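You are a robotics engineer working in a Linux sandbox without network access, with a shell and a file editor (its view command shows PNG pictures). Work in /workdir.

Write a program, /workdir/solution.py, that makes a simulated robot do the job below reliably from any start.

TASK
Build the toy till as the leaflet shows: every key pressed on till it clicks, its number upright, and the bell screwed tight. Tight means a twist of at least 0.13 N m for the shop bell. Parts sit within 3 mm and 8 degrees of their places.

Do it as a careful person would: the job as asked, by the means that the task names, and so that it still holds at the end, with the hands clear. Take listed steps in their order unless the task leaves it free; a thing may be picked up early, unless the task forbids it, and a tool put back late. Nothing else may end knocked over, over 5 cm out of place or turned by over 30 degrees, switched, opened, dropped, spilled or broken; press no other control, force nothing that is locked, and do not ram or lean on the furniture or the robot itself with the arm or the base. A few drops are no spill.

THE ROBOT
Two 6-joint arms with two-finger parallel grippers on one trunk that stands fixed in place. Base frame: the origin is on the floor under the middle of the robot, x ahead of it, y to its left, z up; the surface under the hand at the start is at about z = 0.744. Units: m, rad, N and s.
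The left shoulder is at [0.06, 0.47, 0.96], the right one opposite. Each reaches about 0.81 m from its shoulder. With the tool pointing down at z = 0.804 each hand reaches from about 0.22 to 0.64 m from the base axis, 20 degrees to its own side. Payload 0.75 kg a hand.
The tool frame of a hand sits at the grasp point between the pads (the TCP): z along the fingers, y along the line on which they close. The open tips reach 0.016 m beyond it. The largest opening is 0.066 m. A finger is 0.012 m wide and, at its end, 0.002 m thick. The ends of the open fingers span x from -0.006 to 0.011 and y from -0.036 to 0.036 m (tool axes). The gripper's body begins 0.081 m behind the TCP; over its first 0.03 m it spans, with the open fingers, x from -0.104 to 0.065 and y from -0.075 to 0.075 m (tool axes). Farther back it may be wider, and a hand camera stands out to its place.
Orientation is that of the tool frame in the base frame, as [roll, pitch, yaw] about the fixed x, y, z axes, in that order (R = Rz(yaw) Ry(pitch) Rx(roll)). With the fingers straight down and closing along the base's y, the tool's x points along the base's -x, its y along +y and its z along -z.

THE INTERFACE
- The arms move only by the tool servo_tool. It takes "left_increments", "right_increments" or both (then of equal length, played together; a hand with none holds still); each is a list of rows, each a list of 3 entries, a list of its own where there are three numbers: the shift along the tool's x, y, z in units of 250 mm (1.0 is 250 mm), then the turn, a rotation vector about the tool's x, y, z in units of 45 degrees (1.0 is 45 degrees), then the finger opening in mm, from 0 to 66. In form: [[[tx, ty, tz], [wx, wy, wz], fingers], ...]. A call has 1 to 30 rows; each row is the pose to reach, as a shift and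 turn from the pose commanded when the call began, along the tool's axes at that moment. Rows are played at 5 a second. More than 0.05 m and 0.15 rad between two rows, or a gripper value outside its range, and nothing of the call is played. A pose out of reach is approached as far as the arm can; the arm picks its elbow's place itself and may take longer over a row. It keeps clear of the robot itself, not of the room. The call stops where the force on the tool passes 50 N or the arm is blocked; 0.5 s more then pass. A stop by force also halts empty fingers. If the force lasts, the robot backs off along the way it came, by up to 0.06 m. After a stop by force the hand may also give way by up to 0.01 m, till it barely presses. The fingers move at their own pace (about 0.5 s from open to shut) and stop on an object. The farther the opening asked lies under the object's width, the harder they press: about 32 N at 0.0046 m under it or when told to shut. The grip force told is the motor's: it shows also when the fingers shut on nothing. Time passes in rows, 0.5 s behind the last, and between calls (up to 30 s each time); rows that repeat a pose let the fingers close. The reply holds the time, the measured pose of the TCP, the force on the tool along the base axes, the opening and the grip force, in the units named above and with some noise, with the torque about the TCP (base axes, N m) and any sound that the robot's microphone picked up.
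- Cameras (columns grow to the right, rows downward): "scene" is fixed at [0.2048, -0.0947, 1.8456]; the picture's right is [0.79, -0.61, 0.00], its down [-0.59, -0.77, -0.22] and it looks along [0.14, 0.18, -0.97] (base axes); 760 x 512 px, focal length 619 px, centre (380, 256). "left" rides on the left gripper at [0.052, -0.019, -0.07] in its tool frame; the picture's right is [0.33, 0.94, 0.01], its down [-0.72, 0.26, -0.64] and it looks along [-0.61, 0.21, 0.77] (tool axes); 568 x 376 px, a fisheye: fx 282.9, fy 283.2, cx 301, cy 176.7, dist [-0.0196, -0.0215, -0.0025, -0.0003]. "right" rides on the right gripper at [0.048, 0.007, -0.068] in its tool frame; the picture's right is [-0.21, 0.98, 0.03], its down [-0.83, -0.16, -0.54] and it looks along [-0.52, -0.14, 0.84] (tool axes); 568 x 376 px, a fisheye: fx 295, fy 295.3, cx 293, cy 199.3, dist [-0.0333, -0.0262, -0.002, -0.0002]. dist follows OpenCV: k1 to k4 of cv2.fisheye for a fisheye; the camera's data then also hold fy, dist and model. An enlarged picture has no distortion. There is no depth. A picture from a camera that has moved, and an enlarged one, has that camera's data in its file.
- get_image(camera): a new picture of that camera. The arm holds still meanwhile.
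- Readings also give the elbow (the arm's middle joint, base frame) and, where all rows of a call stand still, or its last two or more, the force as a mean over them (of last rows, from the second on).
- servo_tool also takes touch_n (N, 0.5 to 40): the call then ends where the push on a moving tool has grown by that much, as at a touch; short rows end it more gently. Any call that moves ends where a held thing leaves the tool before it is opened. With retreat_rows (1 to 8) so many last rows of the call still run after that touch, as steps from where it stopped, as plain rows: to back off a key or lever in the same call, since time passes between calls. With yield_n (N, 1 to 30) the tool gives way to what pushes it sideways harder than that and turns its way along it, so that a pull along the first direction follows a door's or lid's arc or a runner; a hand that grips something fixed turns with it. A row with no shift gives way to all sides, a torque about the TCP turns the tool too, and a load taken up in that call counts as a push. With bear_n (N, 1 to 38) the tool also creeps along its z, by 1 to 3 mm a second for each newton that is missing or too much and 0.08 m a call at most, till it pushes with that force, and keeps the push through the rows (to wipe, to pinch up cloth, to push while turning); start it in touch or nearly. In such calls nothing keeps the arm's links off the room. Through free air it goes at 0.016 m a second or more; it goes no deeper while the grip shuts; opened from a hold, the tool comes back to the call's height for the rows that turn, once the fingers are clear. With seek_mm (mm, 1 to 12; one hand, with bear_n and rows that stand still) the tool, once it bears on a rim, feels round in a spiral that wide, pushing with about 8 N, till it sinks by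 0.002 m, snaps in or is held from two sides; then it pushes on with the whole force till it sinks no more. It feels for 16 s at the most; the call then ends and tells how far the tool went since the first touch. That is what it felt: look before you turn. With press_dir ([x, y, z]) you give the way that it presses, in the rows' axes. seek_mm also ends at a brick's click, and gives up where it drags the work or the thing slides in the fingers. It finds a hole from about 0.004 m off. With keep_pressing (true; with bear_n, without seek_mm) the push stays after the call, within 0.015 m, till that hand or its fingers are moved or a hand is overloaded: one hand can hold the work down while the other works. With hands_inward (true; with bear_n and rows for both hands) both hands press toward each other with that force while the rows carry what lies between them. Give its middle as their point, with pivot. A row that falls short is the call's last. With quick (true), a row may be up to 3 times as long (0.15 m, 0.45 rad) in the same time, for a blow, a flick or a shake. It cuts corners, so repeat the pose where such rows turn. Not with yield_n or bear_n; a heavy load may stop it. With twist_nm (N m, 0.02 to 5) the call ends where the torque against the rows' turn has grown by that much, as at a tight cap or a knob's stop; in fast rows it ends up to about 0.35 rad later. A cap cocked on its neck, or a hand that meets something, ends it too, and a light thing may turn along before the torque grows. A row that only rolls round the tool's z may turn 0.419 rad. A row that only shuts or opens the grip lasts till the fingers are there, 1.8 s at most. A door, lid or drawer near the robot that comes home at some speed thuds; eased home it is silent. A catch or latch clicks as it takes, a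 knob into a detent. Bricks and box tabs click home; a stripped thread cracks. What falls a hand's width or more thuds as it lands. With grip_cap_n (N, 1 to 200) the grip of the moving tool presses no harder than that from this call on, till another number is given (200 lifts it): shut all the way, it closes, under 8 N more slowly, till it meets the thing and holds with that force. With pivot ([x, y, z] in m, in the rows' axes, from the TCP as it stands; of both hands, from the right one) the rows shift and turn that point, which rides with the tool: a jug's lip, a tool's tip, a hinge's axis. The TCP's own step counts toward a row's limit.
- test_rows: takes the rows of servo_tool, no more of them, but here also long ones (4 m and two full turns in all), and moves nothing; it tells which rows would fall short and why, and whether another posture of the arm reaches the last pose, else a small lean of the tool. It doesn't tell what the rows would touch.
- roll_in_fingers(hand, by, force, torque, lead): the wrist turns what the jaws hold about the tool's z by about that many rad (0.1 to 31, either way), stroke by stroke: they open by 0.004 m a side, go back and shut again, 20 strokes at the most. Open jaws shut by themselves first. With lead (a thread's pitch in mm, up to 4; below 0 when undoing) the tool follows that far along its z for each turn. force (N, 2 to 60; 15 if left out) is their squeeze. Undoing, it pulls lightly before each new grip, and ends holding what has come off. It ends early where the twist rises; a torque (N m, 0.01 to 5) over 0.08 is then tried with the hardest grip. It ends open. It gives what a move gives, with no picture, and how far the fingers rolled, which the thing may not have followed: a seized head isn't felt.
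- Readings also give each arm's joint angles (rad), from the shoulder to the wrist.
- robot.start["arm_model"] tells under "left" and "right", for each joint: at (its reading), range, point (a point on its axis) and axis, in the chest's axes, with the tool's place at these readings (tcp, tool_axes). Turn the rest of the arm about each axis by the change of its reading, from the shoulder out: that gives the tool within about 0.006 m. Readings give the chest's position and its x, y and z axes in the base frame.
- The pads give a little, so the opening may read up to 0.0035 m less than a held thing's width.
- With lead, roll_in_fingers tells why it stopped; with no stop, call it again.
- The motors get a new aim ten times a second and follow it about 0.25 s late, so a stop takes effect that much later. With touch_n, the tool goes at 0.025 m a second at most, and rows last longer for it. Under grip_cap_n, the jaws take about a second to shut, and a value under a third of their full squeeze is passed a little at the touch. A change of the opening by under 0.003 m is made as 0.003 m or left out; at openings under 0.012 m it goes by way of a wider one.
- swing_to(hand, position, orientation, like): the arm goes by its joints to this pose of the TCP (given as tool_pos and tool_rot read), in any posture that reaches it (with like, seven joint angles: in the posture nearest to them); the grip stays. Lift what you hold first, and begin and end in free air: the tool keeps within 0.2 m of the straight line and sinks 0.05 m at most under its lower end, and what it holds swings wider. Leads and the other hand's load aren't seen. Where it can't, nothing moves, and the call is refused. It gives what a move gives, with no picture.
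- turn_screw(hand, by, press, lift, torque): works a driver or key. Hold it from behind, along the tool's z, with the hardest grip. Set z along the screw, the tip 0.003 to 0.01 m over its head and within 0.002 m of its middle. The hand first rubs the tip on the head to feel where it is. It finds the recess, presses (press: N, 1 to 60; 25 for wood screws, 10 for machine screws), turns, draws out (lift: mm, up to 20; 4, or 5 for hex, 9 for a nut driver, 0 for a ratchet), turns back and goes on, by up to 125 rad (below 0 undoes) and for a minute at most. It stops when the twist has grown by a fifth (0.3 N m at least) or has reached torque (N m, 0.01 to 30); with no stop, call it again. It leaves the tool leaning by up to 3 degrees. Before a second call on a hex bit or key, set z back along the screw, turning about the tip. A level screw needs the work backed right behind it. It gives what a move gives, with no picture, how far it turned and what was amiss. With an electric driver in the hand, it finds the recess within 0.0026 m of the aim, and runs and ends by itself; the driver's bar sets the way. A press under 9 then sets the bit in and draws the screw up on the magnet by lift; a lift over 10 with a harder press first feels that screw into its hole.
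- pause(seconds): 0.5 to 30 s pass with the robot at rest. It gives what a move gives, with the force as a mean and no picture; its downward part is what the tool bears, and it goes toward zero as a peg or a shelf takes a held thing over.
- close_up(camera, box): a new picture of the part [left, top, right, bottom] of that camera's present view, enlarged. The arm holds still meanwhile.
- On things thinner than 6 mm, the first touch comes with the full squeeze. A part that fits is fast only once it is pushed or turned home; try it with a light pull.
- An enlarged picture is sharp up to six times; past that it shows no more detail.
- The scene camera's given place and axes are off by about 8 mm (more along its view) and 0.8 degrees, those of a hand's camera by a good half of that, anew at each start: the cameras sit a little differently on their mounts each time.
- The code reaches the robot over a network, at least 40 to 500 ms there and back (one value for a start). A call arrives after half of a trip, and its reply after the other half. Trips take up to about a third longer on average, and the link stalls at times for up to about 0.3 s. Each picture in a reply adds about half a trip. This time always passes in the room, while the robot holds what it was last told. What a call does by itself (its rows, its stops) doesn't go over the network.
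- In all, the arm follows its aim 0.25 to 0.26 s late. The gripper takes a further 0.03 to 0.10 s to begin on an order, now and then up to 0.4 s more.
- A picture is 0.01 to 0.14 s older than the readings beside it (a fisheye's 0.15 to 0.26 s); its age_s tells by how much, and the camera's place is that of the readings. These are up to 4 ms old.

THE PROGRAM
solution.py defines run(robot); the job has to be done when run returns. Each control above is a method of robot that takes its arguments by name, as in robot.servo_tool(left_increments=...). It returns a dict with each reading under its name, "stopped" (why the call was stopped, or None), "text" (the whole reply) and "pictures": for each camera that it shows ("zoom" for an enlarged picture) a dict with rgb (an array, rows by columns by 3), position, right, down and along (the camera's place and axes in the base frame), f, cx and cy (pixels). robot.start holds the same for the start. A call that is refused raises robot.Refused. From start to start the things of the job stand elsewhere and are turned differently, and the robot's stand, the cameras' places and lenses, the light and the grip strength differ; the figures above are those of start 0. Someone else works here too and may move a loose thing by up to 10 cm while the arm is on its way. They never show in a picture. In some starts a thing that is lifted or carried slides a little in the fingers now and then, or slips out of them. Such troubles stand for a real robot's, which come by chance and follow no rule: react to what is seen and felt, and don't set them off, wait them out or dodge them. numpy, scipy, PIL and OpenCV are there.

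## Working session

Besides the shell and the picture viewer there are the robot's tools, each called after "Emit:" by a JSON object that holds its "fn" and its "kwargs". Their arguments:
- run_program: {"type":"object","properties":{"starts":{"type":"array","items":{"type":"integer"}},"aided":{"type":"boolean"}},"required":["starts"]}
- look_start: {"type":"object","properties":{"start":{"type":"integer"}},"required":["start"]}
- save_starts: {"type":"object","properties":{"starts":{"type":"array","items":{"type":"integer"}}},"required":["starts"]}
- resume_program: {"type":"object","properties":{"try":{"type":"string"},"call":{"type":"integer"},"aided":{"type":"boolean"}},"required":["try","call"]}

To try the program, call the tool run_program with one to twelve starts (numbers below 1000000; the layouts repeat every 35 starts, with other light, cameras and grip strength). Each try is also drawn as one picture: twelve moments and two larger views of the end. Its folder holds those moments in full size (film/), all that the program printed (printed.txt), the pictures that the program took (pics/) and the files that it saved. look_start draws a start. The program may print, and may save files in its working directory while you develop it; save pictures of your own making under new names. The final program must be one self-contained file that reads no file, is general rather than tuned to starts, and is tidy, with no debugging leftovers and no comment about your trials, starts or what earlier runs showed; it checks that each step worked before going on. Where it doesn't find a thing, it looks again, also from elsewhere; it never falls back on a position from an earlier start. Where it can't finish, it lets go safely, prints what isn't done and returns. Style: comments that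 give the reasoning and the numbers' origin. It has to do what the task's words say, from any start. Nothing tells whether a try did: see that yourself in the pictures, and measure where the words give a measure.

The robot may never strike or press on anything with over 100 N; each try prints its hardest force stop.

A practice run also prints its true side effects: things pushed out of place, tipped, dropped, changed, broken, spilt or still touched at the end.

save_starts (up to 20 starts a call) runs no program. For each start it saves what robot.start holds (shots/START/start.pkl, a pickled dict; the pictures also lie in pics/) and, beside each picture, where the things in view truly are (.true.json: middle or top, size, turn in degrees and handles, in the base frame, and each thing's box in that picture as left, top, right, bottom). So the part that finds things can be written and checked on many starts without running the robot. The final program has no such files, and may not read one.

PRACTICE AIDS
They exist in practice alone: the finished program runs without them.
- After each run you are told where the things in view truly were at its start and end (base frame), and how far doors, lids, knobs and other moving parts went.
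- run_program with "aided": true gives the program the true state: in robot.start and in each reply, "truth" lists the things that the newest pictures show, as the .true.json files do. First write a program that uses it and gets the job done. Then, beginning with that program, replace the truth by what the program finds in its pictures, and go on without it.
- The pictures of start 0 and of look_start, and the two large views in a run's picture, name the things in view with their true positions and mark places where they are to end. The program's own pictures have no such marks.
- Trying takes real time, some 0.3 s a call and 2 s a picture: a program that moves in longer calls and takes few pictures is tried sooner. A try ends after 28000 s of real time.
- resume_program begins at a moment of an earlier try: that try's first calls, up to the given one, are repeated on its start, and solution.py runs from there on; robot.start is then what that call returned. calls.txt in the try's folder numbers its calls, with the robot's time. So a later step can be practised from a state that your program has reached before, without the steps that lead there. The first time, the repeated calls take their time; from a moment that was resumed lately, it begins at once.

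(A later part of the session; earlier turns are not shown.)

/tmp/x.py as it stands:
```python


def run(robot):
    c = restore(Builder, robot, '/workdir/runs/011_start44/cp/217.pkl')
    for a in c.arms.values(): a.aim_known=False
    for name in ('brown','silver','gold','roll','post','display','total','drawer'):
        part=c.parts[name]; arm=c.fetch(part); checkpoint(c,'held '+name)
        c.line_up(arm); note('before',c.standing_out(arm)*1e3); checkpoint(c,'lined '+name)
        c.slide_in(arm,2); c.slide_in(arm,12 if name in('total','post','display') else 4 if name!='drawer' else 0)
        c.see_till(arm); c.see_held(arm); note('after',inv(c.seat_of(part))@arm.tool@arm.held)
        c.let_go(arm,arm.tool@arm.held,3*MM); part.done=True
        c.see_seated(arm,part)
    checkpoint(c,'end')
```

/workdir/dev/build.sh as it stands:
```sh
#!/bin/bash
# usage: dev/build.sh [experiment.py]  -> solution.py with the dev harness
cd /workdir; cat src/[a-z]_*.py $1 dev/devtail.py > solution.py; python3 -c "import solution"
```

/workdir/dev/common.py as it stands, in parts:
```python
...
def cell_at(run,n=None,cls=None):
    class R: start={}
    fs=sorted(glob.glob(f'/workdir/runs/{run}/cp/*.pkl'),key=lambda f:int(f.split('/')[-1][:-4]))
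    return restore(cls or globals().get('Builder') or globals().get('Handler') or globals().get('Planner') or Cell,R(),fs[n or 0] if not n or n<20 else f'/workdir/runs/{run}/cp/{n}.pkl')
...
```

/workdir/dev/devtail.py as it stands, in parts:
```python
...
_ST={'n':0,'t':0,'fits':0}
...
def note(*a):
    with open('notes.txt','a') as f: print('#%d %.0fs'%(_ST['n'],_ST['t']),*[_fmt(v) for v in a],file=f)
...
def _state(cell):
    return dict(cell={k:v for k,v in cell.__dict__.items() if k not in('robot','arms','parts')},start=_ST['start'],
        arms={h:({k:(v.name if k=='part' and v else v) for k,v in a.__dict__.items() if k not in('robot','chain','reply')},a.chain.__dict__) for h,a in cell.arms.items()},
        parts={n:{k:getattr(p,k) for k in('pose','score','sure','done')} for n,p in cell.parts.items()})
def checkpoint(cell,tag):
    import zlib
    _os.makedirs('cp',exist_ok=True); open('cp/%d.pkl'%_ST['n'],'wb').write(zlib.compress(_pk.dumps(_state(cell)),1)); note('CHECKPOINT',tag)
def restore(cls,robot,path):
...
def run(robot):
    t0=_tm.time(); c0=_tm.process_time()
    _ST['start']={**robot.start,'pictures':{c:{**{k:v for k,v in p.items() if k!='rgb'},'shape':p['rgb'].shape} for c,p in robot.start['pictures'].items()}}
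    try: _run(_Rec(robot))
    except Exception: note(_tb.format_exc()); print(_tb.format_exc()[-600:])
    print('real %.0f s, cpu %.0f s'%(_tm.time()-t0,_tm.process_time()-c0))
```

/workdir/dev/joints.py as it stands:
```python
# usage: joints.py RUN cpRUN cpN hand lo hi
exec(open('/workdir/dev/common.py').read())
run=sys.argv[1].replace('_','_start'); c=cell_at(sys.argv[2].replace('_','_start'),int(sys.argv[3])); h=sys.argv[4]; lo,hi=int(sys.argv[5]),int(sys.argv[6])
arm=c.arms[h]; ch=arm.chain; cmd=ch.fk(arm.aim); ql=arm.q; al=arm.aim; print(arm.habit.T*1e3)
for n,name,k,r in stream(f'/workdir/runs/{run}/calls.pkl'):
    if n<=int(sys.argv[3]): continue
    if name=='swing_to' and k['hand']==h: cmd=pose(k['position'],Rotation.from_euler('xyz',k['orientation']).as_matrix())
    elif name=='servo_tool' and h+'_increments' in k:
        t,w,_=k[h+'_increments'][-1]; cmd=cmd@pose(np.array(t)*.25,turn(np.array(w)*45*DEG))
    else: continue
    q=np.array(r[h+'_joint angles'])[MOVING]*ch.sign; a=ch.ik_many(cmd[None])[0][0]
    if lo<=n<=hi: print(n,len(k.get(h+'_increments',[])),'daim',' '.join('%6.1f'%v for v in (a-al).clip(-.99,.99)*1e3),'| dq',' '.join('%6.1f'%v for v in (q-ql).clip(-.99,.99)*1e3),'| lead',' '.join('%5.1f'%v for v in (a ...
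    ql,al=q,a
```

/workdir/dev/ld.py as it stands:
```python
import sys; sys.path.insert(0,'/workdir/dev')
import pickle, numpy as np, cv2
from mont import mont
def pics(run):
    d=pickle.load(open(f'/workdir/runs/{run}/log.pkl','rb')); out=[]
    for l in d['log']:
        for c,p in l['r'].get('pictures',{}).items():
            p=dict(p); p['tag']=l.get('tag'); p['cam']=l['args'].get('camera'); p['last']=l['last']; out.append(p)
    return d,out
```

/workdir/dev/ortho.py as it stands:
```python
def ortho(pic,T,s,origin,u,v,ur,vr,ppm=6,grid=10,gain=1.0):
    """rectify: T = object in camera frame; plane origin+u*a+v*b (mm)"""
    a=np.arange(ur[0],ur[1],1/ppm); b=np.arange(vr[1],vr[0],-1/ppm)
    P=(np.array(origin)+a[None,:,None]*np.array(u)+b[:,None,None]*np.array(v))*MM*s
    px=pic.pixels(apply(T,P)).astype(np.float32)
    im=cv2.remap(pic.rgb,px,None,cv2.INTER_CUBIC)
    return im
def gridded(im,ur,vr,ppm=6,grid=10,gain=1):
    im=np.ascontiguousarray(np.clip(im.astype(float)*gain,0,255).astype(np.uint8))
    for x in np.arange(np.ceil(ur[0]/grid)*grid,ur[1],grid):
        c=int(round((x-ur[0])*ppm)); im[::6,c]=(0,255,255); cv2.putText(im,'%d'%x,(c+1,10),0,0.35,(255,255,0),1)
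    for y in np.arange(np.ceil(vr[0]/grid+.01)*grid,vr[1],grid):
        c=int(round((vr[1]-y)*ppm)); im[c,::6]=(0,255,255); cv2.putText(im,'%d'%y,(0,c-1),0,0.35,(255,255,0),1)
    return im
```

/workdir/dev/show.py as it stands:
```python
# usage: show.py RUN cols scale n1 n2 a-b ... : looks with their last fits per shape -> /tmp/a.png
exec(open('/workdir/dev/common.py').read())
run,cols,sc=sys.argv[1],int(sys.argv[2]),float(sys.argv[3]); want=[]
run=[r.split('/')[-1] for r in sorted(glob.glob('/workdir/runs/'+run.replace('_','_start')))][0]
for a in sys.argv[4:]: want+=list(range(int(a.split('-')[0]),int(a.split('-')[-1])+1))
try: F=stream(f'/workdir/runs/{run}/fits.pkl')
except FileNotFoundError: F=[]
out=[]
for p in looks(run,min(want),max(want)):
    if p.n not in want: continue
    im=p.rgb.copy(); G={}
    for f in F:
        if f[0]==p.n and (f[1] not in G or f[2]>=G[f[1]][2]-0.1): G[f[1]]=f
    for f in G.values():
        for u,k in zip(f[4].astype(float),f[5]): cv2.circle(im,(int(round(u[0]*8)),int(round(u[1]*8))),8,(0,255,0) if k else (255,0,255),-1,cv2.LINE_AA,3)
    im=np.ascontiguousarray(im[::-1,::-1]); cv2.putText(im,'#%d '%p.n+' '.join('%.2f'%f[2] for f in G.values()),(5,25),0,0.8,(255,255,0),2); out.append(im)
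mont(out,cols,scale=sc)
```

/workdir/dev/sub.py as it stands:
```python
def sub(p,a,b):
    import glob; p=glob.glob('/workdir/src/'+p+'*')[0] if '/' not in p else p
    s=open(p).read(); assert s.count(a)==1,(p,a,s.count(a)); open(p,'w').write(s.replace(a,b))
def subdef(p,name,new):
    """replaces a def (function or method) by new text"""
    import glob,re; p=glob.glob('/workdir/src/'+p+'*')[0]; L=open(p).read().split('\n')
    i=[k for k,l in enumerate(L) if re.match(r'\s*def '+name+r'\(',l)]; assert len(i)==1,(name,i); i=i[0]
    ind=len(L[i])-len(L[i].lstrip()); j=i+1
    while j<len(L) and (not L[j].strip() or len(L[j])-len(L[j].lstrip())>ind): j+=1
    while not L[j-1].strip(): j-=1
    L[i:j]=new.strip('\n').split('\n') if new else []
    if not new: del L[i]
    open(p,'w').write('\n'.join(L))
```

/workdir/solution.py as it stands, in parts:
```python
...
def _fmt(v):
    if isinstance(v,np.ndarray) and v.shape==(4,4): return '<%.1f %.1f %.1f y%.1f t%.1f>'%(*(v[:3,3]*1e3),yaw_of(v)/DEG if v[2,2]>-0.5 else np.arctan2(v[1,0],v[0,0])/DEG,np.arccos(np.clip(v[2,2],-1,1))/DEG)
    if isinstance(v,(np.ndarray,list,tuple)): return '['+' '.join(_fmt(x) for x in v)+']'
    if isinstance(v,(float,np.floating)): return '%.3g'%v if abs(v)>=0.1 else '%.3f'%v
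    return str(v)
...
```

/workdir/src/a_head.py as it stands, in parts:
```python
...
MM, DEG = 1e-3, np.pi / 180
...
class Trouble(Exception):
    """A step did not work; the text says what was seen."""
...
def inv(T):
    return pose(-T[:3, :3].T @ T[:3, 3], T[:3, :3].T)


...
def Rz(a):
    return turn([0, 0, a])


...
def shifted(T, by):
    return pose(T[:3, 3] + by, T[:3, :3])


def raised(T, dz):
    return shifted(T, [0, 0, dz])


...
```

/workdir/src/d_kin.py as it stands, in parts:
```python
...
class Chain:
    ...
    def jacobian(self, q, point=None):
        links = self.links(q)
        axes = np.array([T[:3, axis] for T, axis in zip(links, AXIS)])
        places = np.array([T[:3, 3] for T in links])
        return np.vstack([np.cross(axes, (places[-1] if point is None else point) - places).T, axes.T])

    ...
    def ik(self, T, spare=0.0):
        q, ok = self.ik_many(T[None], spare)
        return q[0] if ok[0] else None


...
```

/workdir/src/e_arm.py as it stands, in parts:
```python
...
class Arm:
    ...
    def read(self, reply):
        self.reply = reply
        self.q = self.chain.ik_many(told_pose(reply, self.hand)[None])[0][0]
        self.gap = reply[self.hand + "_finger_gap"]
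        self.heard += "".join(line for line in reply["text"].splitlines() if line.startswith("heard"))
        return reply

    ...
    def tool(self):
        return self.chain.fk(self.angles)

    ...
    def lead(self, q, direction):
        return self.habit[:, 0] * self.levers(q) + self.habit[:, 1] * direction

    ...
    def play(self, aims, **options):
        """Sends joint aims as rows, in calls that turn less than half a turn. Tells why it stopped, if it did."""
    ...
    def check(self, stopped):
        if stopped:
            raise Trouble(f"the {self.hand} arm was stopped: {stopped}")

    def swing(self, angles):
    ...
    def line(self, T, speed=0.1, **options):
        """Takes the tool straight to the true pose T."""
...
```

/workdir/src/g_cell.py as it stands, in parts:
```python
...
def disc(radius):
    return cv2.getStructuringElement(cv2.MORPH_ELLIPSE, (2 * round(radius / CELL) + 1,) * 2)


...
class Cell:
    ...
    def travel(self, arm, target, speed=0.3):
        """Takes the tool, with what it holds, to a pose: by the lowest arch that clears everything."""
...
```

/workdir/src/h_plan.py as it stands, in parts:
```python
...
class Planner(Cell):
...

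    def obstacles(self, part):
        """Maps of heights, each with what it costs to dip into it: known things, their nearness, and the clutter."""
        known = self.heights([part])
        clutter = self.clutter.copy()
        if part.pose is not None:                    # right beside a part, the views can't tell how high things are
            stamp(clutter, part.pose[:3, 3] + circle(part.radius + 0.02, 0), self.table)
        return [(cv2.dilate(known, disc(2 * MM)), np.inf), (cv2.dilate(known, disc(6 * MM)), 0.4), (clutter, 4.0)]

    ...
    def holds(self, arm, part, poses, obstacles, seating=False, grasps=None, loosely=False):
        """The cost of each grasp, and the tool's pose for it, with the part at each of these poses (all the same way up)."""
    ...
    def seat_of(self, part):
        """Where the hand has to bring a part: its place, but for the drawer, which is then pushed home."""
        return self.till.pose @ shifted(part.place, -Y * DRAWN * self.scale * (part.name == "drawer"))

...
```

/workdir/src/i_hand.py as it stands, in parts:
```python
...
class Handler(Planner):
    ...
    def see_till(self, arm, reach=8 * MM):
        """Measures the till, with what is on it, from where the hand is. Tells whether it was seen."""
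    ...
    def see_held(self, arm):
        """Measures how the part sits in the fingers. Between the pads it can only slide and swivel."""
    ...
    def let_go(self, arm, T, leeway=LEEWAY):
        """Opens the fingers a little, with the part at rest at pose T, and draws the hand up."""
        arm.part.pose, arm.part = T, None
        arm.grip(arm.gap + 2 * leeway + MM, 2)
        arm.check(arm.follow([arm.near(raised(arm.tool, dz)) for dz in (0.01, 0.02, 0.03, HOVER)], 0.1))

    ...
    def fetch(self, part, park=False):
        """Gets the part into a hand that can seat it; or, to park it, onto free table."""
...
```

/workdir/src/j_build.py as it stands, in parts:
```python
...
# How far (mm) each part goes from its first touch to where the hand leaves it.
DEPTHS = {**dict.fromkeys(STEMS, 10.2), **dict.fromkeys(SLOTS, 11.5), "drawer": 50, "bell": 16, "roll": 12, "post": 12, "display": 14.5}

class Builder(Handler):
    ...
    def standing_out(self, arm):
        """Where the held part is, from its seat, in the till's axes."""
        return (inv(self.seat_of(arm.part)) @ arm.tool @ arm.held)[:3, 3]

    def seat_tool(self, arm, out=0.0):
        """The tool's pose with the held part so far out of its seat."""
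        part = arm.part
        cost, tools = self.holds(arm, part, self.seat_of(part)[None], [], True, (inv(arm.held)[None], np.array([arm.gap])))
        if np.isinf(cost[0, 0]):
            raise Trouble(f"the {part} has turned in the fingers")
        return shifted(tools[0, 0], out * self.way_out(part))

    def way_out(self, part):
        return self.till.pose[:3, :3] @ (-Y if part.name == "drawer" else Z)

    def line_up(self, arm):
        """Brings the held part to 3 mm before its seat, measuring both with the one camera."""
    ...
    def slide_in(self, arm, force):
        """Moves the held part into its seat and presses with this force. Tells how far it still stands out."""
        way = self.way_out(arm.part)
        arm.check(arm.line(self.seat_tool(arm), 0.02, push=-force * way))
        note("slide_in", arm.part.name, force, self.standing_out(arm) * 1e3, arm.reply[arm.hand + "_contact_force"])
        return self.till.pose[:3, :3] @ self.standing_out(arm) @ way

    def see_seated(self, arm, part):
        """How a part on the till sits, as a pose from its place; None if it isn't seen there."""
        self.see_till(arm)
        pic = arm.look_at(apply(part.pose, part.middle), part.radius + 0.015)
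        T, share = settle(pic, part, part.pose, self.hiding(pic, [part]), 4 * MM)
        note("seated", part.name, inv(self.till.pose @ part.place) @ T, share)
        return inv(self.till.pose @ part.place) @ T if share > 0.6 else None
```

Emit:
{"fn": "resume_program", "kwargs": {"try": "011_start44", "call": 217}}

```text
start 44: the program ran to its end; ended at 243 s after 9 calls; force stops 0; side effects: till coin brown is still touched; picture: runs/015_start44/film.png
truly, at the start (base frame, m): till body middle [0.515, -0.024, 0.787], turned -77.0 degrees; cash insert middle [0.552, 0.22, 0.764], turned -134.0 degrees; display post middle [0.704, -0.167, 0.781], turned -95.0 degrees; price display middle [0.382, -0.33, 0.767], turned -68.0 degrees; paper roll middle [0.56, -0.491, 0.763], turned -84.0 degrees; gold play coin middle [0.448, -0.229, 0.768], turned 103.0 degrees; silver play coin middle [0.47, -0.321, 0.766], turned 103.0 degrees; brown play coin middle [0.459, -0.276, 0.764], turned 103.0 degrees; number five key middle [0.308, 0.22, 0.755], turned -26.0 degrees; number seven key middle [0.368, 0.328, 0.755], turned 50.0 degrees; number two key middle [0.385, 0.282, 0.755], turned -103.0 degrees; number nine key middle [0.338, 0.066, 0.755], turned -158.0 degrees; number one key middle [0.291, 0.357, 0.755], turned 6.0 degrees; number zero key middle [0.331, 0.127, 0.755], turned 173.0 degrees; number eight key middle [0.566, 0.43, 0.755], turned 167.0 degrees; number three key middle [0.369, -0.017, 0.755], turned -149.0 degrees
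truly, at the end (base frame, m): till body middle [0.413, -0.035, 0.787], turned -89.0 degrees; cash insert middle [0.552, 0.22, 0.764], turned -134.0 degrees; display post middle [0.704, -0.167, 0.781], turned -95.0 degrees; price display middle [0.382, -0.33, 0.767], turned -68.0 degrees; paper roll middle [0.56, -0.491, 0.763], turned -84.0 degrees; gold play coin middle [0.446, -0.229, 0.769], turned 104.0 degrees; silver play coin middle [0.469, -0.321, 0.766], turned 104.0 degrees; brown play coin middle [0.459, -0.276, 0.807], turned 104.0 degrees; number five key middle [0.308, 0.22, 0.755], turned -26.0 degrees; number seven key middle [0.368, 0.328, 0.755], turned 50.0 degrees; number two key middle [0.385, 0.282, 0.755], turned -103.0 degrees; number nine key middle [0.375, 0.114, 0.755], turned -89.0 degrees; number one key middle [0.291, 0.357, 0.755], turned 6.0 degrees; number zero key middle [0.331, 0.127, 0.755], turned 173.0 degrees; number eight key middle [0.566, 0.43, 0.755], turned 167.0 degrees; number three key middle [0.364, -0.231, 0.755], turned -149.0 degrees
~~~~^^^^^^^^^^^^^
  File "solution.py", line 1605, in run
    part=c.parts[name]; arm=c.fetch(part); checkpoint(c,'held '+name)
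                                           ~~~~~~~~~~^^^^^^^^^^^^^^^^
  File "solution.py", line 1654, in checkpoint
    _os.makedirs('cp',exist_ok=True); open('cp/%d.pkl'%_ST['n'],'wb').write(zlib.compress(_pk.dumps(_state(cell)),1)); note('CHECKPOINT',tag)
                                                                                          ~~~~~~~~~^^^^^^^^^^^^^^
_pickle.PicklingError: Can't pickle <class '<run_path>.Arm'>: import of module '<run_path>' failed

real 10 s, cpu 0 s
```

```bash
cd /workdir && sed -i "s/return '%.3g'%v if abs(v)>=0.1 else '%.3f'%v/return '%.3g'%v if abs(v)>=10 else '%.2g'%round(v,2)/" dev/devtail.py; cut -c1-200 runs/015_start44/notes.txt | grep -v -e judge -e see_till -e plan -e steer| sed 's/0\.000/0/g'; grep see_till runs/015_start44/notes.txt | awk '{printf "%s ",$4}'; grep steer runs/015_start44/notes.txt | awk '{printf "%s ",$4}'
```

```text
#221 236s see_again brown 1 True [-0.311 -0.695 -0.546 1.19 0.003 3.12]
#224 241s grip brown 3.6 5.03 32.7
#226 243s see_held brown 0.984 3.6 [0.449 0.234 1.1 17.4 -51.8 -33.6]
#226 243s Traceback (most recent call last):
  File "solution.py", line 1671, in run
    try: _run(_Rec(robot))
         ~~~~^^^^^^^^^^^^^
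  File "solution.py", line 1605, in run
    part=c.parts[name]; arm=c.fetch(part); checkpoint(c,'held '+name)
                                           ~~~~~~~~~~^^^^^^^^^^^^^^^^
  File "solution.py", line 1654, in checkpoint
    _os.makedirs('cp',exist_ok=True); open('cp/%d.pkl'%_ST['n'],'wb').write(zlib.compress(_pk.dumps(_state(cell)),1)); note('CHECKPOINT',tag)
                                                                                          ~~~~~~~~~^^^^^^^^^^^^^^
_pickle.PicklingError: Can't pickle <class '<run_path>.Arm'>: import of module '<run_path>' failed

0 
```

```bash
cd /workdir && sed -i "s/if k not in('robot','chain','reply')/if k not in('robot','chain','reply','other')/; s/print(_tb.format_exc()\[-600:\])/print('EXC',_tb.format_exc()[-100:])/" dev/devtail.py && dev/build.sh /tmp/x.py
cat > dev/n.sh <<'E'
#!/bin/bash
# dev/n.sh RUN [extra patterns to drop]
f=$(ls -d /workdir/runs/${1/_/_start}* | head -1)/notes.txt; shift; d=""; for p in "$@"; do d="$d -e $p"; done
cut -c1-220 $f | grep -v -e judge -e see_till -e ' plan ' -e steer -e identify $d | sed 's/ [0-9]*s / /; s/-0 /0 /g'; echo till: $(grep see_till $f | awk '{printf "%s ",$4}'); echo steer: $(grep steer $f | awk '{printf "%s",$4}')
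E
chmod +x dev/n.sh
```

```text
(no output)
```

Emit:
{"fn": "resume_program", "kwargs": {"try": "011_start44", "call": 217}}

```text
start 44: the program ran to its end; ended at 363 s after 103 calls; force stops 0; side effects: till post is still touched; picture: runs/016_start44/film.png
truly, at the start (base frame, m): till body middle [0.515, -0.024, 0.787], turned -77.0 degrees; cash insert middle [0.552, 0.22, 0.764], turned -134.0 degrees; display post middle [0.704, -0.167, 0.781], turned -95.0 degrees; price display middle [0.382, -0.33, 0.767], turned -68.0 degrees; paper roll middle [0.56, -0.491, 0.763], turned -84.0 degrees; gold play coin middle [0.448, -0.229, 0.768], turned 103.0 degrees; silver play coin middle [0.47, -0.321, 0.766], turned 103.0 degrees; brown play coin middle [0.459, -0.276, 0.764], turned 103.0 degrees; number five key middle [0.308, 0.22, 0.755], turned -26.0 degrees; number seven key middle [0.368, 0.328, 0.755], turned 50.0 degrees; number two key middle [0.385, 0.282, 0.755], turned -103.0 degrees; number nine key middle [0.338, 0.066, 0.755], turned -158.0 degrees; number one key middle [0.291, 0.357, 0.755], turned 6.0 degrees; number zero key middle [0.331, 0.127, 0.755], turned 173.0 degrees; number eight key middle [0.566, 0.43, 0.755], turned 167.0 degrees; number three key middle [0.369, -0.017, 0.755], turned -149.0 degrees
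truly, at the end (base frame, m): till body middle [0.414, -0.034, 0.787], turned -89.0 degrees; cash insert middle [0.552, 0.22, 0.764], turned -134.0 degrees; display post middle [0.275, 0.126, 0.838], turned -90.0 degrees; price display middle [0.382, -0.33, 0.767], turned -68.0 degrees; paper roll middle [0.468, -0.112, 0.818], turned -89.0 degrees; gold play coin middle [0.412, -0.114, 0.815], turned -89.0 degrees; silver play coin middle [0.382, -0.114, 0.813], turned -89.0 degrees; brown play coin middle [0.352, -0.116, 0.811], turned -89.0 degrees; number five key middle [0.308, 0.22, 0.755], turned -26.0 degrees; number seven key middle [0.368, 0.328, 0.755], turned 50.0 degrees; number two key middle [0.385, 0.282, 0.755], turned -103.0 degrees; number nine key middle [0.375, 0.114, 0.755], turned -89.0 degrees; number one key middle [0.291, 0.357, 0.755], turned 6.0 degrees; number zero key middle [0.331, 0.127, 0.755], turned 173.0 degrees; number eight key middle [0.566, 0.43, 0.755], turned 167.0 degrees; number three key middle [0.364, -0.231, 0.755], turned -149.0 degrees
EXC the {self.hand} hand can't reach that far")
<run_path>.Trouble: the right hand can't reach that far

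real 131 s, cpu 3 s
```

```bash
cd /workdir && dev/n.sh 016_44
```

```text
#221 see_again brown 1 True [-0.31 -0.7 -0.54 1.2 0 3.1]
#225 grip brown 4 5 33.3
#227 see_held brown 1 3.6 [-0.27 0.08 1.4 21.4 -30.7 -28.7]
#227 CHECKPOINT held brown
#231 see_held brown 1 3.6 [0.31 -0.28 0.21 -9.8 -16.4 -3.4]
#233 before [0.11 -0.08 15.7]
#233 CHECKPOINT lined brown
#234 slide_in brown 2 [2 -0.86 -2.2] [-1.8 -3.2 2.7]
#235 slide_in brown 4 [-0.5 -0.32 1.6] [-2.3 -2.8 -3.2]
#237 see_held brown 1 3.6 [0.44 -0.12 0.35 20.1 -27.7 19.6]
#237 after <-0.5 -0.3 0.6 y-0.8 t1.8>
#241 seated brown <0.4 0.5 0.5 y0.1 t1.8> 1
#244 see_again silver 1 True [-0.3 0.51 0.13 0.66 0.01 6.8]
#247 grip silver 4 5 32.5
#249 see_held silver 1 4 [0.32 -0.09 0.51 5.7 -1.5 -7.8]
#249 CHECKPOINT held silver
#253 see_held silver 1 4 [-0.3 0.14 1.6 3.3 -8.4 -24.1]
#255 before [0.32 -0.03 15.2]
#255 CHECKPOINT lined silver
#256 slide_in silver 2 [1.1 -0.17 -2] [-2.5 -3.5 1.8]
#257 slide_in silver 4 [-0.75 -0.37 0.22] [-1.9 -1.5 0.1]
#259 see_held silver 1 4 [0.57 -0.13 0.83 20 -40.6 10.7]
#259 after <-0.6 -0.5 -0.6 y-0.5 t2.5>
#263 seated silver <-0.7 0.2 -0.0 y-0.5 t2.3> 1
#266 see_again gold 1 True [-0.33 2.6 -0.47 3.5 -0.17 -15.4]
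#269 grip gold 4 5 32.8
#271 see_held gold 1 4 [-0.65 -0.2 -0.55 -8.8 31.4 5]
#271 CHECKPOINT held gold
#275 see_held gold 0.83 4 [0.09 0.06 0.21 -0.11 -1.5 -6.7]
#278 before [-0.17 -0.27 15.4]
#278 CHECKPOINT lined gold
#279 slide_in gold 2 [-0.4 0.43 1.1] [-1.7 -0.8 6.9]
#280 slide_in gold 4 [-0.63 0.51 1.1] [1.4 1.6 5]
#282 see_held gold 1 4 [-0.45 -0.29 1.2 48.4 8.2 35.1]
#282 after <-0.5 -0.7 -0.5 y-2.2 t2.5>
#286 seated gold <-0.5 0.3 0.3 y0.5 t1.3> 1
#288 see_again roll 0.93 True [-0.06 -1.3 -0.38 -0.01 -1.1 -3]
#291 grip roll 30.8 31.8 32.8
#293 see_held roll 0.99 30.8 [-0.14 0.03 -0.11 7.7 12.5 -4.4]
#293 CHECKPOINT held roll
#296 see_held roll 0.98 30.8 [0.06 0.09 -0.14 5.5 2.1 0.86]
#302 before [-2.1 -0.02 24.4]
#302 CHECKPOINT lined roll
#303 slide_in roll 2 [-0.69 1.1 3.3] [-5.5 -4.6 5.1]
#304 slide_in roll 4 [-1 1.6 3.2] [4.7 3.9 7.7]
#306 see_held roll 0.9 30.8 [-0.86 0.09 -0.63 3.9 109 -2.5]
#306 after <0.5 0.8 4.8 y-179.5 t6.1>
#310 seated roll <0.5 0.3 1.7 y179.9 t5.2> 0.94
#313 see_again post 0.98 True [2.7 -3 -0.12 -5.3 -4.6 -6.9]
#316 grip post 20.8 22.1 32.7
#318 see_held post 0.91 20.8 [-2 -0.21 0.62 4.3 -3.9 -6.8]
#320 see_held post 0.92 20.8 [0.3 0.06 -0.15 1.3 -8.5 -1.9]
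#320 Traceback (most recent call last):
  File "solution.py", line 1671, in run
    try: _run(_Rec(robot))
         ~~~~^^^^^^^^^^^^^
  File "solution.py", line 1605, in run
    part=c.parts[name]; arm=c.fetch(part); checkpoint(c,'held '+name)
                            ~~~~~~~^^^^^^
  File "solution.py", line 1504, in fetch
    self.set_down(arm, stopover)
    ~~~~~~~~~~~~~^^^^^^^^^^^^^^^
  File "solution.py", line 1490, in set_down
    arm.check(arm.line(T @ inv(arm.held), 0.05, learn=False))
              ~~~~~~~~^^^^^^^^^^^^^^^^^^^^^^^^^^^^^^^^^^^^^^
  File "solution.py", line 735, in line
    raise Trouble(f"the {self.hand} hand can't reach that far")
<run_path>.Trouble: the right hand can't reach that far

till: 0.97 0.94 0.92 0.96 0.95 0.97 0.98 0.97 0.93 0.93 0.94 0.95 0.92 0.93 0.89 0.9
steer: 100001040
```

```bash
cd /workdir && grep ' plan ' runs/016_start44/notes.txt | tail -2; OMP_NUM_THREADS=1 python3 dev/show.py 016_44 3 0.75 231 286 305 306 310 318
```

```text
#286 318s plan roll right 0.08 0.5 <554.7 -502.1 774.2 y95.4 t180.0> None
#310 349s plan post right 1.5 6.9 <698.4 -174.6 793.6 y174.9 t134.8> <308.0 164.0 780.5 y0.0 t0.0>
```

View /tmp/a.png

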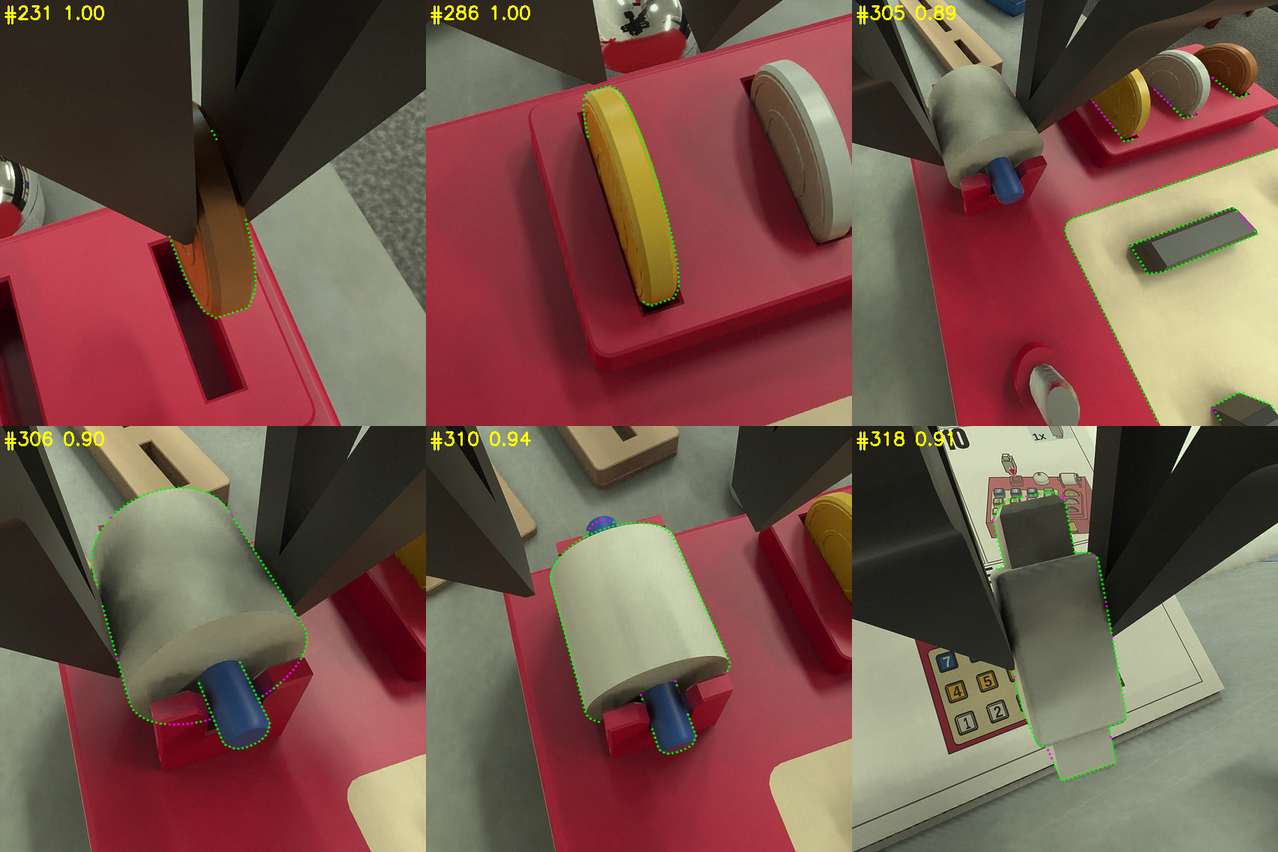

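```bash
cd /workdir && python3 - <<'E'
exec(open('dev/sub.py').read())
subdef('i_hand','set_down','''
    def tool_for(self, arm, T, seating=False):
        """The tool's pose that has the held part at pose T, or at a twin of it."""
        cost, tools = self.holds(arm, arm.part, T[None], self.obstacles(arm.part, 10.0), seating,
                                 (inv(arm.held)[None], np.array([arm.gap])))
        if np.isinf(cost[0, 0]):
            raise Trouble(f"the {arm.part} has turned in the fingers")
        return tools[0, 0]

    def set_down(self, arm, T):
        self.travel(arm, raised(self.tool_for(arm, T), 0.03))
        self.see_held(arm)
        arm.check(arm.line(self.tool_for(arm, T), 0.05, learn=False))
        self.let_go(arm, T)
''')
subdef('j_build','seat_tool','''
    def seat_tool(self, arm, out=0.0):
        """The tool's pose with the held part so far out of its seat."""
        return shifted(self.tool_for(arm, self.seat_of(arm.part), True), out * self.way_out(arm.part))
''')
sub('h_plan','def obstacles(self, part):','def obstacles(self, part, price=np.inf):')
sub('h_plan','disc(2 * MM)), np.inf)','disc(2 * MM)), price)')
sub('j_build','"roll": 12','"roll": 25')
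E
cat > /tmp/x.py <<'E'


def run(robot):
    c = restore(Builder, robot, '/workdir/runs/016_start44/cp/293.pkl'); arm=c.arms['right']
    for name in ('roll','post','display','total','drawer'):
        part=c.parts[name]
        if name!='roll': arm=c.fetch(part); checkpoint(c,'held '+name)
        c.line_up(arm); note('before',c.standing_out(arm)*1e3); checkpoint(c,'lined '+name)
        for f in (2,8,14) if name!='drawer' else (0,): c.slide_in(arm,f)
        c.see_till(arm); c.see_held(arm); note('after',inv(c.seat_of(part))@arm.tool@arm.held)
        c.let_go(arm,arm.tool@arm.held,3*MM); part.done=True
        c.see_seated(arm,part)
    checkpoint(c,'end')
E
dev/build.sh /tmp/x.py
```

```text
(no output)
```

Emit:
{"fn": "resume_program", "kwargs": {"try": "016_start44", "call": 293}}

```text
start 44: the program ran to its end; ended at 481 s after 112 calls; force stops 0; side effects: till total is still touched; picture: runs/017_start44/film.png
truly, at the start (base frame, m): till body middle [0.515, -0.024, 0.787], turned -77.0 degrees; cash insert middle [0.552, 0.22, 0.764], turned -134.0 degrees; display post middle [0.704, -0.167, 0.781], turned -95.0 degrees; price display middle [0.382, -0.33, 0.767], turned -68.0 degrees; paper roll middle [0.56, -0.491, 0.763], turned -84.0 degrees; gold play coin middle [0.448, -0.229, 0.768], turned 103.0 degrees; silver play coin middle [0.47, -0.321, 0.766], turned 103.0 degrees; brown play coin middle [0.459, -0.276, 0.764], turned 103.0 degrees; number five key middle [0.308, 0.22, 0.755], turned -26.0 degrees; number seven key middle [0.368, 0.328, 0.755], turned 50.0 degrees; number two key middle [0.385, 0.282, 0.755], turned -103.0 degrees; number nine key middle [0.338, 0.066, 0.755], turned -158.0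 degrees; number one key middle [0.291, 0.357, 0.755], turned 6.0 degrees; number zero key middle [0.331, 0.127, 0.755], turned 173.0 degrees; number eight key middle [0.566, 0.43, 0.755], turned 167.0 degrees; number three key middle [0.369, -0.017, 0.755], turned -149.0 degrees
truly, at the end (base frame, m): till body middle [0.412, -0.036, 0.787], turned -89.0 degrees; cash insert middle [0.552, 0.221, 0.764], turned -134.0 degrees; display post middle [0.603, -0.059, 0.758], turned 26.0 degrees; price display middle [0.431, 0.284, 0.759], turned -3.0 degrees; paper roll middle [0.467, -0.112, 0.818], turned -89.0 degrees; gold play coin middle [0.41, -0.116, 0.815], turned -89.0 degrees; silver play coin middle [0.38, -0.116, 0.813], turned -90.0 degrees; brown play coin middle [0.35, -0.118, 0.811], turned -89.0 degrees; number five key middle [0.308, 0.22, 0.755], turned -26.0 degrees; number seven key middle [0.368, 0.328, 0.755], turned 50.0 degrees; number two key middle [0.37, 0.29, 0.755], turned -90.0 degrees; number nine key middle [0.375, 0.114, 0.755], turned -89.0 degrees; number one key middle [0.291, 0.357, 0.755], turned 6.0 degrees; number zero key middle [0.331, 0.127, 0.755], turned 173.0 degrees; number eight key middle [0.566, 0.43, 0.755], turned 167.0 degrees; number three key middle [0.364, -0.231, 0.755], turned -149.0 degrees
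EXC  {arm.part} has turned in the fingers")
<run_path>.Trouble: the key total has turned in the fingers

real 174 s, cpu 3 s
```

```bash
cd /workdir && dev/n.sh 017_44
```

```text
#296 see_held roll 0.97 30.8 [-0.04 0.07 -0.76 5.6 -9.5 1.2]
#301 before [-0.48 -0.16 29.2]
#301 CHECKPOINT lined roll
#302 slide_in roll 2 [-0.61 0.29 1.8] [-7.6 -6.5 3.8]
#303 slide_in roll 8 [-1.1 0.63 1.5] [-4.1 -2.7 2.8]
#304 slide_in roll 14 [-0.71 0.3 1.4] [2.3 0.8 4.2]
#306 see_held roll 0.86 30.8 [-0.13 0.08 -0.09 6 26.6 0.81]
#306 after <-1.1 0.2 2.6 y179.9 t1.0>
#310 seated roll <-1.1 0.4 2.3 y179.9 t1.0> 0.99
#313 see_again post 0.99 True [2.6 -2.9 0.33 -5.7 -4.3 -6.7]
#319 grip post 20.8 22.1 32.8
#321 see_held post 0.91 20.8 [-0.49 -0.2 0.38 7 -22.5 -20.6]
#324 see_held post 0.85 20.8 [-1.6 -0.74 1.3 -15.4 58.3 14.9]
#333 see_again post 1 True [-2 -2 0.1 -5 -10.7 -12.8]
#336 grip post 20.8 22.1 32.9
#338 see_held post 1 20.8 [0.2 -0.22 0 -12.8 1.9 3.1]
#338 CHECKPOINT held post
#342 see_held post 1 20.8 [0.08 -0.03 -0.13 -0.03 0.13 -1.1]
#348 before [0.71 2.1 18.6]
#348 CHECKPOINT lined post
#349 slide_in post 2 [2.6 3.5 13.3] [-5.1 5.9 9.3]
#350 slide_in post 8 [2.5 3.5 13.3] [4.6 -4.6 12.2]
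#351 slide_in post 14 [3.1 3.9 13.2] [6 -4.7 9.5]
#353 see_held post 0.97 20.8 [0.05 0.01 -0.08 1.9 -1.6 -2.6]
#353 after <3.4 3.9 13.4 y-179.6 t1.7>
#357 seated post <4.4 4.9 12.5 y-179.6 t0.9> 1
#363 see_again display 0.41 False [0.14 1.6 -0.61 65.3 2.6 -1.3]
#367 grip display 23.2 24.2 33.3
#369 see_held display 1 23.2 [-0.23 -1 -1.8 -51.9 6.1 17.5]
#369 CHECKPOINT held display
#373 see_held display 0.94 23.2 [0.09 0.08 -0.1 -0.08 0.9 1.7]
#379 before [-2.2 1.8 27.4]
#379 CHECKPOINT lined display
#380 slide_in display 2 [-7.3 2.6 27.7] [-4.7 -4.7 16]
#381 slide_in display 8 [-5 3.5 26.7] [-5.5 -4.8 15.2]
#382 slide_in display 14 [-6.8 1.7 26.1] [-7.2 -8.3 14]
#384 see_held display 0.91 22.8 [-1 0.76 -0.48 53.5 64.8 -11.5]
#384 after <-6.6 1.2 26.9 y-0.6 t5.0>
#388 seated display <-5.9 -3.0 28.3 y1.0 t4.9> 0.13
#394 see_again total 0.82 True [-0.35 0.25 1.1 4.1 3.6 -2.7]
#398 grip total 20 21.1 33.1
#400 see_held total 0.63 20 [-0.14 0.19 -1.6 -7.2 7.5 -10.8]
#400 CHECKPOINT held total
#405 see_held total 0.83 20 [-0.07 -0.01 0.4 1.4 -0.21 6.9]
#405 Traceback (most recent call last):
  File "solution.py", line 1675, in run
    try: _run(_Rec(robot))
         ~~~~^^^^^^^^^^^^^
  File "solution.py", line 1610, in run
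    c.line_up(arm); note('before',c.standing_out(arm)*1e3); checkpoint(c,'lined '+name)
    ~~~~~~~~~^^^^^
  File "solution.py", line 1585, in line_up
    arm.check(arm.line(self.seat_tool(arm, depth + 3.5 * MM), 0.05))
                       ~~~~~~~~~~~~~~^^^^^^^^^^^^^^^^^^^^^^^
  File "solution.py", line 1573, in seat_tool
    return shifted(self.tool_for(arm, self.seat_of(arm.part), True), out * self.way_out(arm.part))
                   ~~~~~~~~~~~~~^^^^^^^^^^^^^^^^^^^^^^^^^^^^^^^^^^^
  File "solution.py", line 1492, in tool_for
    raise Trouble(f"the {arm.part} has turned in the fingers")
<run_path>.Trouble: the key total has turned in the fingers

till: 0.93 0.96 0.92 0.91 0.96 0.93 0.95 0.95 0.96 0.97 0.97 0.97 0.97
steer: 3304141
```

```bash
cd /workdir && grep ' plan ' runs/017_start44/notes.txt; sed -i "s/'| lead',' '.join('%5.1f'%v for v in (a-q)\*1e3))/'| lead',' '.join('%5.1f'%v for v in (a-q)*1e3),'q12 %.2f %.2f'%tuple(q[1:3]))/" dev/joints.py;  OMP_NUM_THREADS=1 python3 dev/joints.py 017_44 017_44 338 left 340 351; OMP_NUM_THREADS=1 python3 -c "
exec(open('/workdir/dev/common.py').read())
c=cell_at('017_start44',338); ch=c.arms['left'].chain; print(ch.crank,ch.upper,ch.fore,ch.hand,_ST['start']['arm_model']['left']['range'])"
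```

```text
#310 351s plan post right 1.5 6.9 <698.4 -174.6 793.6 y174.9 t134.8> <308.0 164.0 780.5 y0.0 t0.0>
#327 375s plan post left 0.13 1.5 <313.8 164.0 792.6 y180.0 t165.0> None
#357 414s plan display right 0.45 2.9 <380.4 -336.8 780.6 y-69.0 t157.6> None
#388 457s plan total left 1.8 5.9 <420.8 141.6 764.8 y-19.5 t150.3> None
[[ 0.  43.2 36.8  2.2  4.2 -0. ]
 [ 4.1  9.2  7.9  2.8  3.5  4.4]]
340 3 daim    2.7   64.4 -139.0    1.2   23.5 -218.3 | dq    5.0   63.0 -137.0    2.0   23.0 -220.0 | lead   4.9 -10.2 -18.9  -0.7  -2.3  -3.6 q12 0.94 0.68
343 6 daim   -8.4   32.7    0.7   -4.4  -29.1   12.9 | dq    0.0   28.0    6.0    0.0  -37.0    1.0 | lead  -3.5  -5.5 -24.1  -5.1   5.6   8.3 q12 0.97 0.69
345 3 daim   -3.2   -0.2    3.7    6.1    2.3   -8.9 | dq   -2.0   -2.0    7.0    0.0   -7.0    2.0 | lead  -4.7  -3.6 -27.4   1.0  14.9  -2.7 q12 0.96 0.69
346 3 daim   -0.0   -0.0   -0.0   -1.3   -0.0    1.7 | dq    0.0    2.0   -2.0    0.0    0.0    0.0 | lead  -4.7  -5.6 -25.4  -0.3  14.9  -1.0 q12 0.97 0.69
347 3 daim   -0.0   -0.0   -0.0    0.0   -0.0   -0.1 | dq    0.0    0.0    0.0    0.0    0.0    0.0 | lead  -4.7  -5.7 -25.4  -0.3  14.9  -1.1 q12 0.97 0.69
348 3 daim    0.0    0.0    0.0    0.0    0.0    0.0 | dq    0.0    0.0    0.0    0.0    0.0    0.0 | lead  -4.7  -5.7 -25.4  -0.3  14.9  -1.1 q12 0.97 0.69
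349 14 daim    0.9   10.8   45.5   -4.0  -44.8   15.4 | dq    2.0    3.0   10.0   -5.0  -26.0    9.0 | lead  -5.8   2.1  10.1   0.6  -4.0   5.3 q12 0.97 0.70
350 13 daim   -0.5   -0.0    0.0    5.1    0.0   -1.3 | dq   -2.0   -8.0   20.0    2.0  -16.0    2.0 | lead  -4.3  10.1  -9.9   3.8  12.0   1.9 q12 0.96 0.72
351 13 daim    0.3   -0.0  -15.8    0.0    5.1   -6.8 | dq    0.0    8.0  -20.0    1.0   12.0   -2.0 | lead  -4.0   2.1  -5.7   2.8   5.1  -2.9 q12 0.97 0.70
0.19613046136049905 0.30582601262809544 0.29996058074353704 0.19974631410867136 [[-3.05433, 3.05433], [-1.81514, 1.22173], [0.0, 0.0], [0.03491, 3.10669], [-3.05433, 3.05433], [-1.8326, 2.19911], [-3.05433, 3.05433]]
```

```bash
cd /workdir && cat > /tmp/x.py <<'E'


def run(robot):
    c = restore(Builder, robot, '/workdir/runs/012_start44/cp/240.pkl')
    arm=c.arms['left']; rng=np.random.default_rng(0); log=[]
    T0=raised(arm.tool,0.04); arm.line(T0); arm.swing(arm.angles)
    def rec(tag): log.append((tag,_ST['t'],arm.aim.copy(),arm.q.copy()))
    for place in (T0,shifted(T0,[-0.06,0.08,0.01])):
        q=arm.chain.ik(place)-arm.chain.offsets; qu=arm.chain.ik(raised(place,0.012))-arm.chain.offsets
        way=np.where(np.abs(q-qu)>0.002,np.sign(q-qu),1); back=way*np.maximum(np.abs(q-qu),0.012)
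        aim=q+arm.lead(q,way); arm.line(place)
        for k in range(16):
            arm.play([q-back+arm.lead(q,-way)]*2+[aim-back*s for s in (0.7,0.4,0.15,0,0)]); rec('A')
        for k in range(6):
            arm.play([q-back+arm.lead(q,-way)]*2+[aim-back*s for s in (0.7,0.4,0.15,0,0)]); rec('B0')
            for i in range(1,5): arm.play([aim+back*(i-s)*0.25 for s in (0.5,0,0)]); rec('B%d'%i)
    _pk.dump(log,open('log.pkl','wb'))
E
dev/build.sh /tmp/x.py
```

```text
(no output)
```

Emit:
{"fn": "resume_program", "kwargs": {"try": "012_start44", "call": 240}}

```text
start 44: the program ran to its end; ended at 419 s after 96 calls; force stops 0; side effects: till key is still touched; picture: runs/018_start44/film.png
truly, at the start (base frame, m): till body middle [0.515, -0.024, 0.787], turned -77.0 degrees; cash insert middle [0.552, 0.22, 0.764], turned -134.0 degrees; display post middle [0.704, -0.167, 0.781], turned -95.0 degrees; price display middle [0.382, -0.33, 0.767], turned -68.0 degrees; paper roll middle [0.56, -0.491, 0.763], turned -84.0 degrees; gold play coin middle [0.448, -0.229, 0.768], turned 103.0 degrees; silver play coin middle [0.47, -0.321, 0.766], turned 103.0 degrees; brown play coin middle [0.459, -0.276, 0.764], turned 103.0 degrees; number five key middle [0.308, 0.22, 0.755], turned -26.0 degrees; number seven key middle [0.368, 0.328, 0.755], turned 50.0 degrees; number two key middle [0.385, 0.282, 0.755], turned -103.0 degrees; number nine key middle [0.338, 0.066, 0.755], turned -158.0 degrees; number one key middle [0.291, 0.357, 0.755], turned 6.0 degrees; number zero key middle [0.331, 0.127, 0.755], turned 173.0 degrees; number eight key middle [0.566, 0.43, 0.755], turned 167.0 degrees; number three key middle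 [0.369, -0.017, 0.755], turned -149.0 degrees
truly, at the end (base frame, m): till body middle [0.413, -0.035, 0.787], turned -89.0 degrees; cash insert middle [0.552, 0.22, 0.764], turned -134.0 degrees; display post middle [0.704, -0.167, 0.781], turned -95.0 degrees; price display middle [0.382, -0.33, 0.767], turned -68.0 degrees; paper roll middle [0.56, -0.491, 0.763], turned -84.0 degrees; gold play coin middle [0.448, -0.229, 0.768], turned 103.0 degrees; silver play coin middle [0.47, -0.321, 0.766], turned 103.0 degrees; brown play coin middle [0.459, -0.276, 0.764], turned 103.0 degrees; number five key middle [0.308, 0.22, 0.755], turned -26.0 degrees; number nine key middle [0.368, 0.061, 0.854], turned -88.0 degrees; number one key middle [0.291, 0.357, 0.755], turned 6.0 degrees; number zero key middle [0.331, 0.127, 0.755], turned 173.0 degrees; number eight key middle [0.566, 0.43, 0.755], turned 167.0 degrees; number three key middle [0.364, -0.231, 0.755], turned -149.0 degrees; number four key middle [0.521, 0.445, 0.755], turned -62.0 degrees; shop bell middle [0.387, -0.182, 0.761], turned 139.0 degrees
real 143 s, cpu 1 s
```

```bash
cd /workdir && cat > /tmp/t.py <<'E'
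exec(open('/workdir/dev/common.py').read())
c=cell_at('012_start44',240); ch=c.arms['left'].chain; L=pickle.load(open('runs/018_start44/log.pkl','rb'))
for part in (L[:46],L[46:]):
    R=np.array([q-a for _,t,a,q in part]); R-=R.mean(0); J=ch.jacobian(part[0][3]); A=Rz(part[0][3][0]).T
    E=np.c_[(R@J[:3].T)@A.T,(R@J[3:].T)@A.T]*1e3
    for k,n in enumerate(('rad','tan','z','roll','pitch','yaw')): print(n.ljust(5),' '.join('%d'%round(v*(10 if k<3 else 1)) for v in E[:16,k]),'|',' / '.join(' '.join('%d'%round(v*(10 if k<3 else 1)) for v in r) for r in E[16:,k].reshape(6,5)),' sd %.1f ac %.2f'%(E[:,k].std(),np.corrcoef(E[16:-1,k],E[17:,k])[0,1]))
    print('joint sd',R.std(0)*1e3)
E
OMP_NUM_THREADS=1 python3 /tmp/t.py
```

```text
rad   -19 -11 -3 0 -2 8 -1 -4 14 -8 -20 -12 -2 6 -2 -4 | 6 2 4 5 0 / -3 2 -1 3 -3 / 0 5 4 5 0 / 7 1 1 -2 4 / 0 -5 -1 3 0 / 2 7 7 2 7  sd 0.6 ac 0.14
tan   1 4 6 -5 -8 0 0 -1 2 3 -3 -5 -2 9 2 0 | 0 4 3 -1 0 / -11 -6 0 -1 -1 / -12 -2 -3 -7 5 / 0 4 2 7 4 / -3 5 1 -1 7 / 4 -2 -3 1 3  sd 0.5 ac 0.27
z     -36 5 -9 2 6 9 4 -22 8 -29 -42 -21 3 1 -11 9 | 23 9 8 6 5 / -1 -9 -4 1 2 / -13 -2 4 0 7 / 13 9 13 9 18 / 8 -13 -2 6 0 / -13 8 17 12 1  sd 1.3 ac 0.42
roll  1 -2 -2 -1 1 1 -1 2 -3 -2 0 0 -4 -1 0 -2 | -5 -2 0 2 -2 / 0 2 -2 -1 2 / -2 0 3 4 0 / -1 0 2 -2 0 / 4 0 2 4 -2 / 0 2 4 -1 1  sd 2.1 ac -0.06
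pitch 11 4 4 -2 -3 0 -2 5 -2 5 12 4 0 -3 3 0 | -1 -1 -3 -4 -1 / -5 -6 -4 -3 -4 / 1 0 -1 -1 2 / -2 -2 -3 -2 -3 / -4 3 0 -3 -1 / 6 1 0 0 1  sd 3.7 ac 0.31
yaw   -2 1 3 -1 -5 2 1 -2 3 -2 -1 3 1 3 1 -1 | 1 0 -2 -3 1 / -5 -2 4 0 -2 / 1 0 -2 -1 4 / 1 -1 -2 3 2 / 0 -2 -2 -1 4 / 0 -1 -2 3 0  sd 2.2 ac -0.06
joint sd [1.1 3.6 6.7 2.1 5.2 2.1]
rad   2 2 12 8 2 3 2 1 6 -2 9 -5 1 0 -5 12 | -1 6 5 6 1 / 2 6 2 -2 -1 / 1 -2 -1 -5 -2 / 1 4 -8 -3 4 / -13 -6 -2 1 -4 / -3 -11 -13 -7 -1  sd 0.6 ac 0.44
tan   4 6 5 -1 9 0 7 -2 0 4 8 -2 2 3 3 0 | 1 -4 16 11 -1 / 11 3 2 -5 -7 / 6 -3 -1 -8 -1 / -2 -1 -3 -2 3 / 4 1 -6 -5 -12 / -15 -4 -11 -8 -3  sd 0.6 ac 0.40
z     -2 -4 7 12 -11 2 7 9 14 5 10 -10 4 8 3 -4 | 3 5 6 9 -3 / -8 12 5 5 0 / 10 -7 -15 -4 5 / 11 5 -19 -7 0 / -16 -21 -2 -5 -9 / -5 -8 -10 7 6  sd 0.9 ac 0.33
roll  2 -2 0 -1 -1 2 3 1 -3 1 -3 1 1 -2 1 0 | -2 -1 -4 1 2 / 1 1 -5 -2 0 / -1 0 0 0 1 / -1 -1 -1 -1 1 / 3 -3 0 1 2 / 2 0 1 1 1  sd 1.7 ac 0.14
pitch 5 0 1 -3 -1 4 1 2 -3 2 0 6 5 2 4 1 | -3 -2 0 0 -4 / 0 -4 -2 0 1 / -1 -5 1 -1 -1 / -4 -2 3 1 -1 / 7 -1 -3 -3 -1 / -5 2 6 1 -4  sd 3.0 ac 0.04
yaw   3 -1 3 1 0 1 -1 5 -2 3 -2 2 0 -2 1 3 | -1 -4 0 -2 1 / 1 -1 0 -3 -1 / -2 -1 0 -2 -3 / -1 -4 -2 1 -1 / 3 3 1 -2 -3 / 2 3 0 2 3  sd 2.1 ac 0.32
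joint sd [1.6 1.9 3.9 2.6 4.5 3.9]
```

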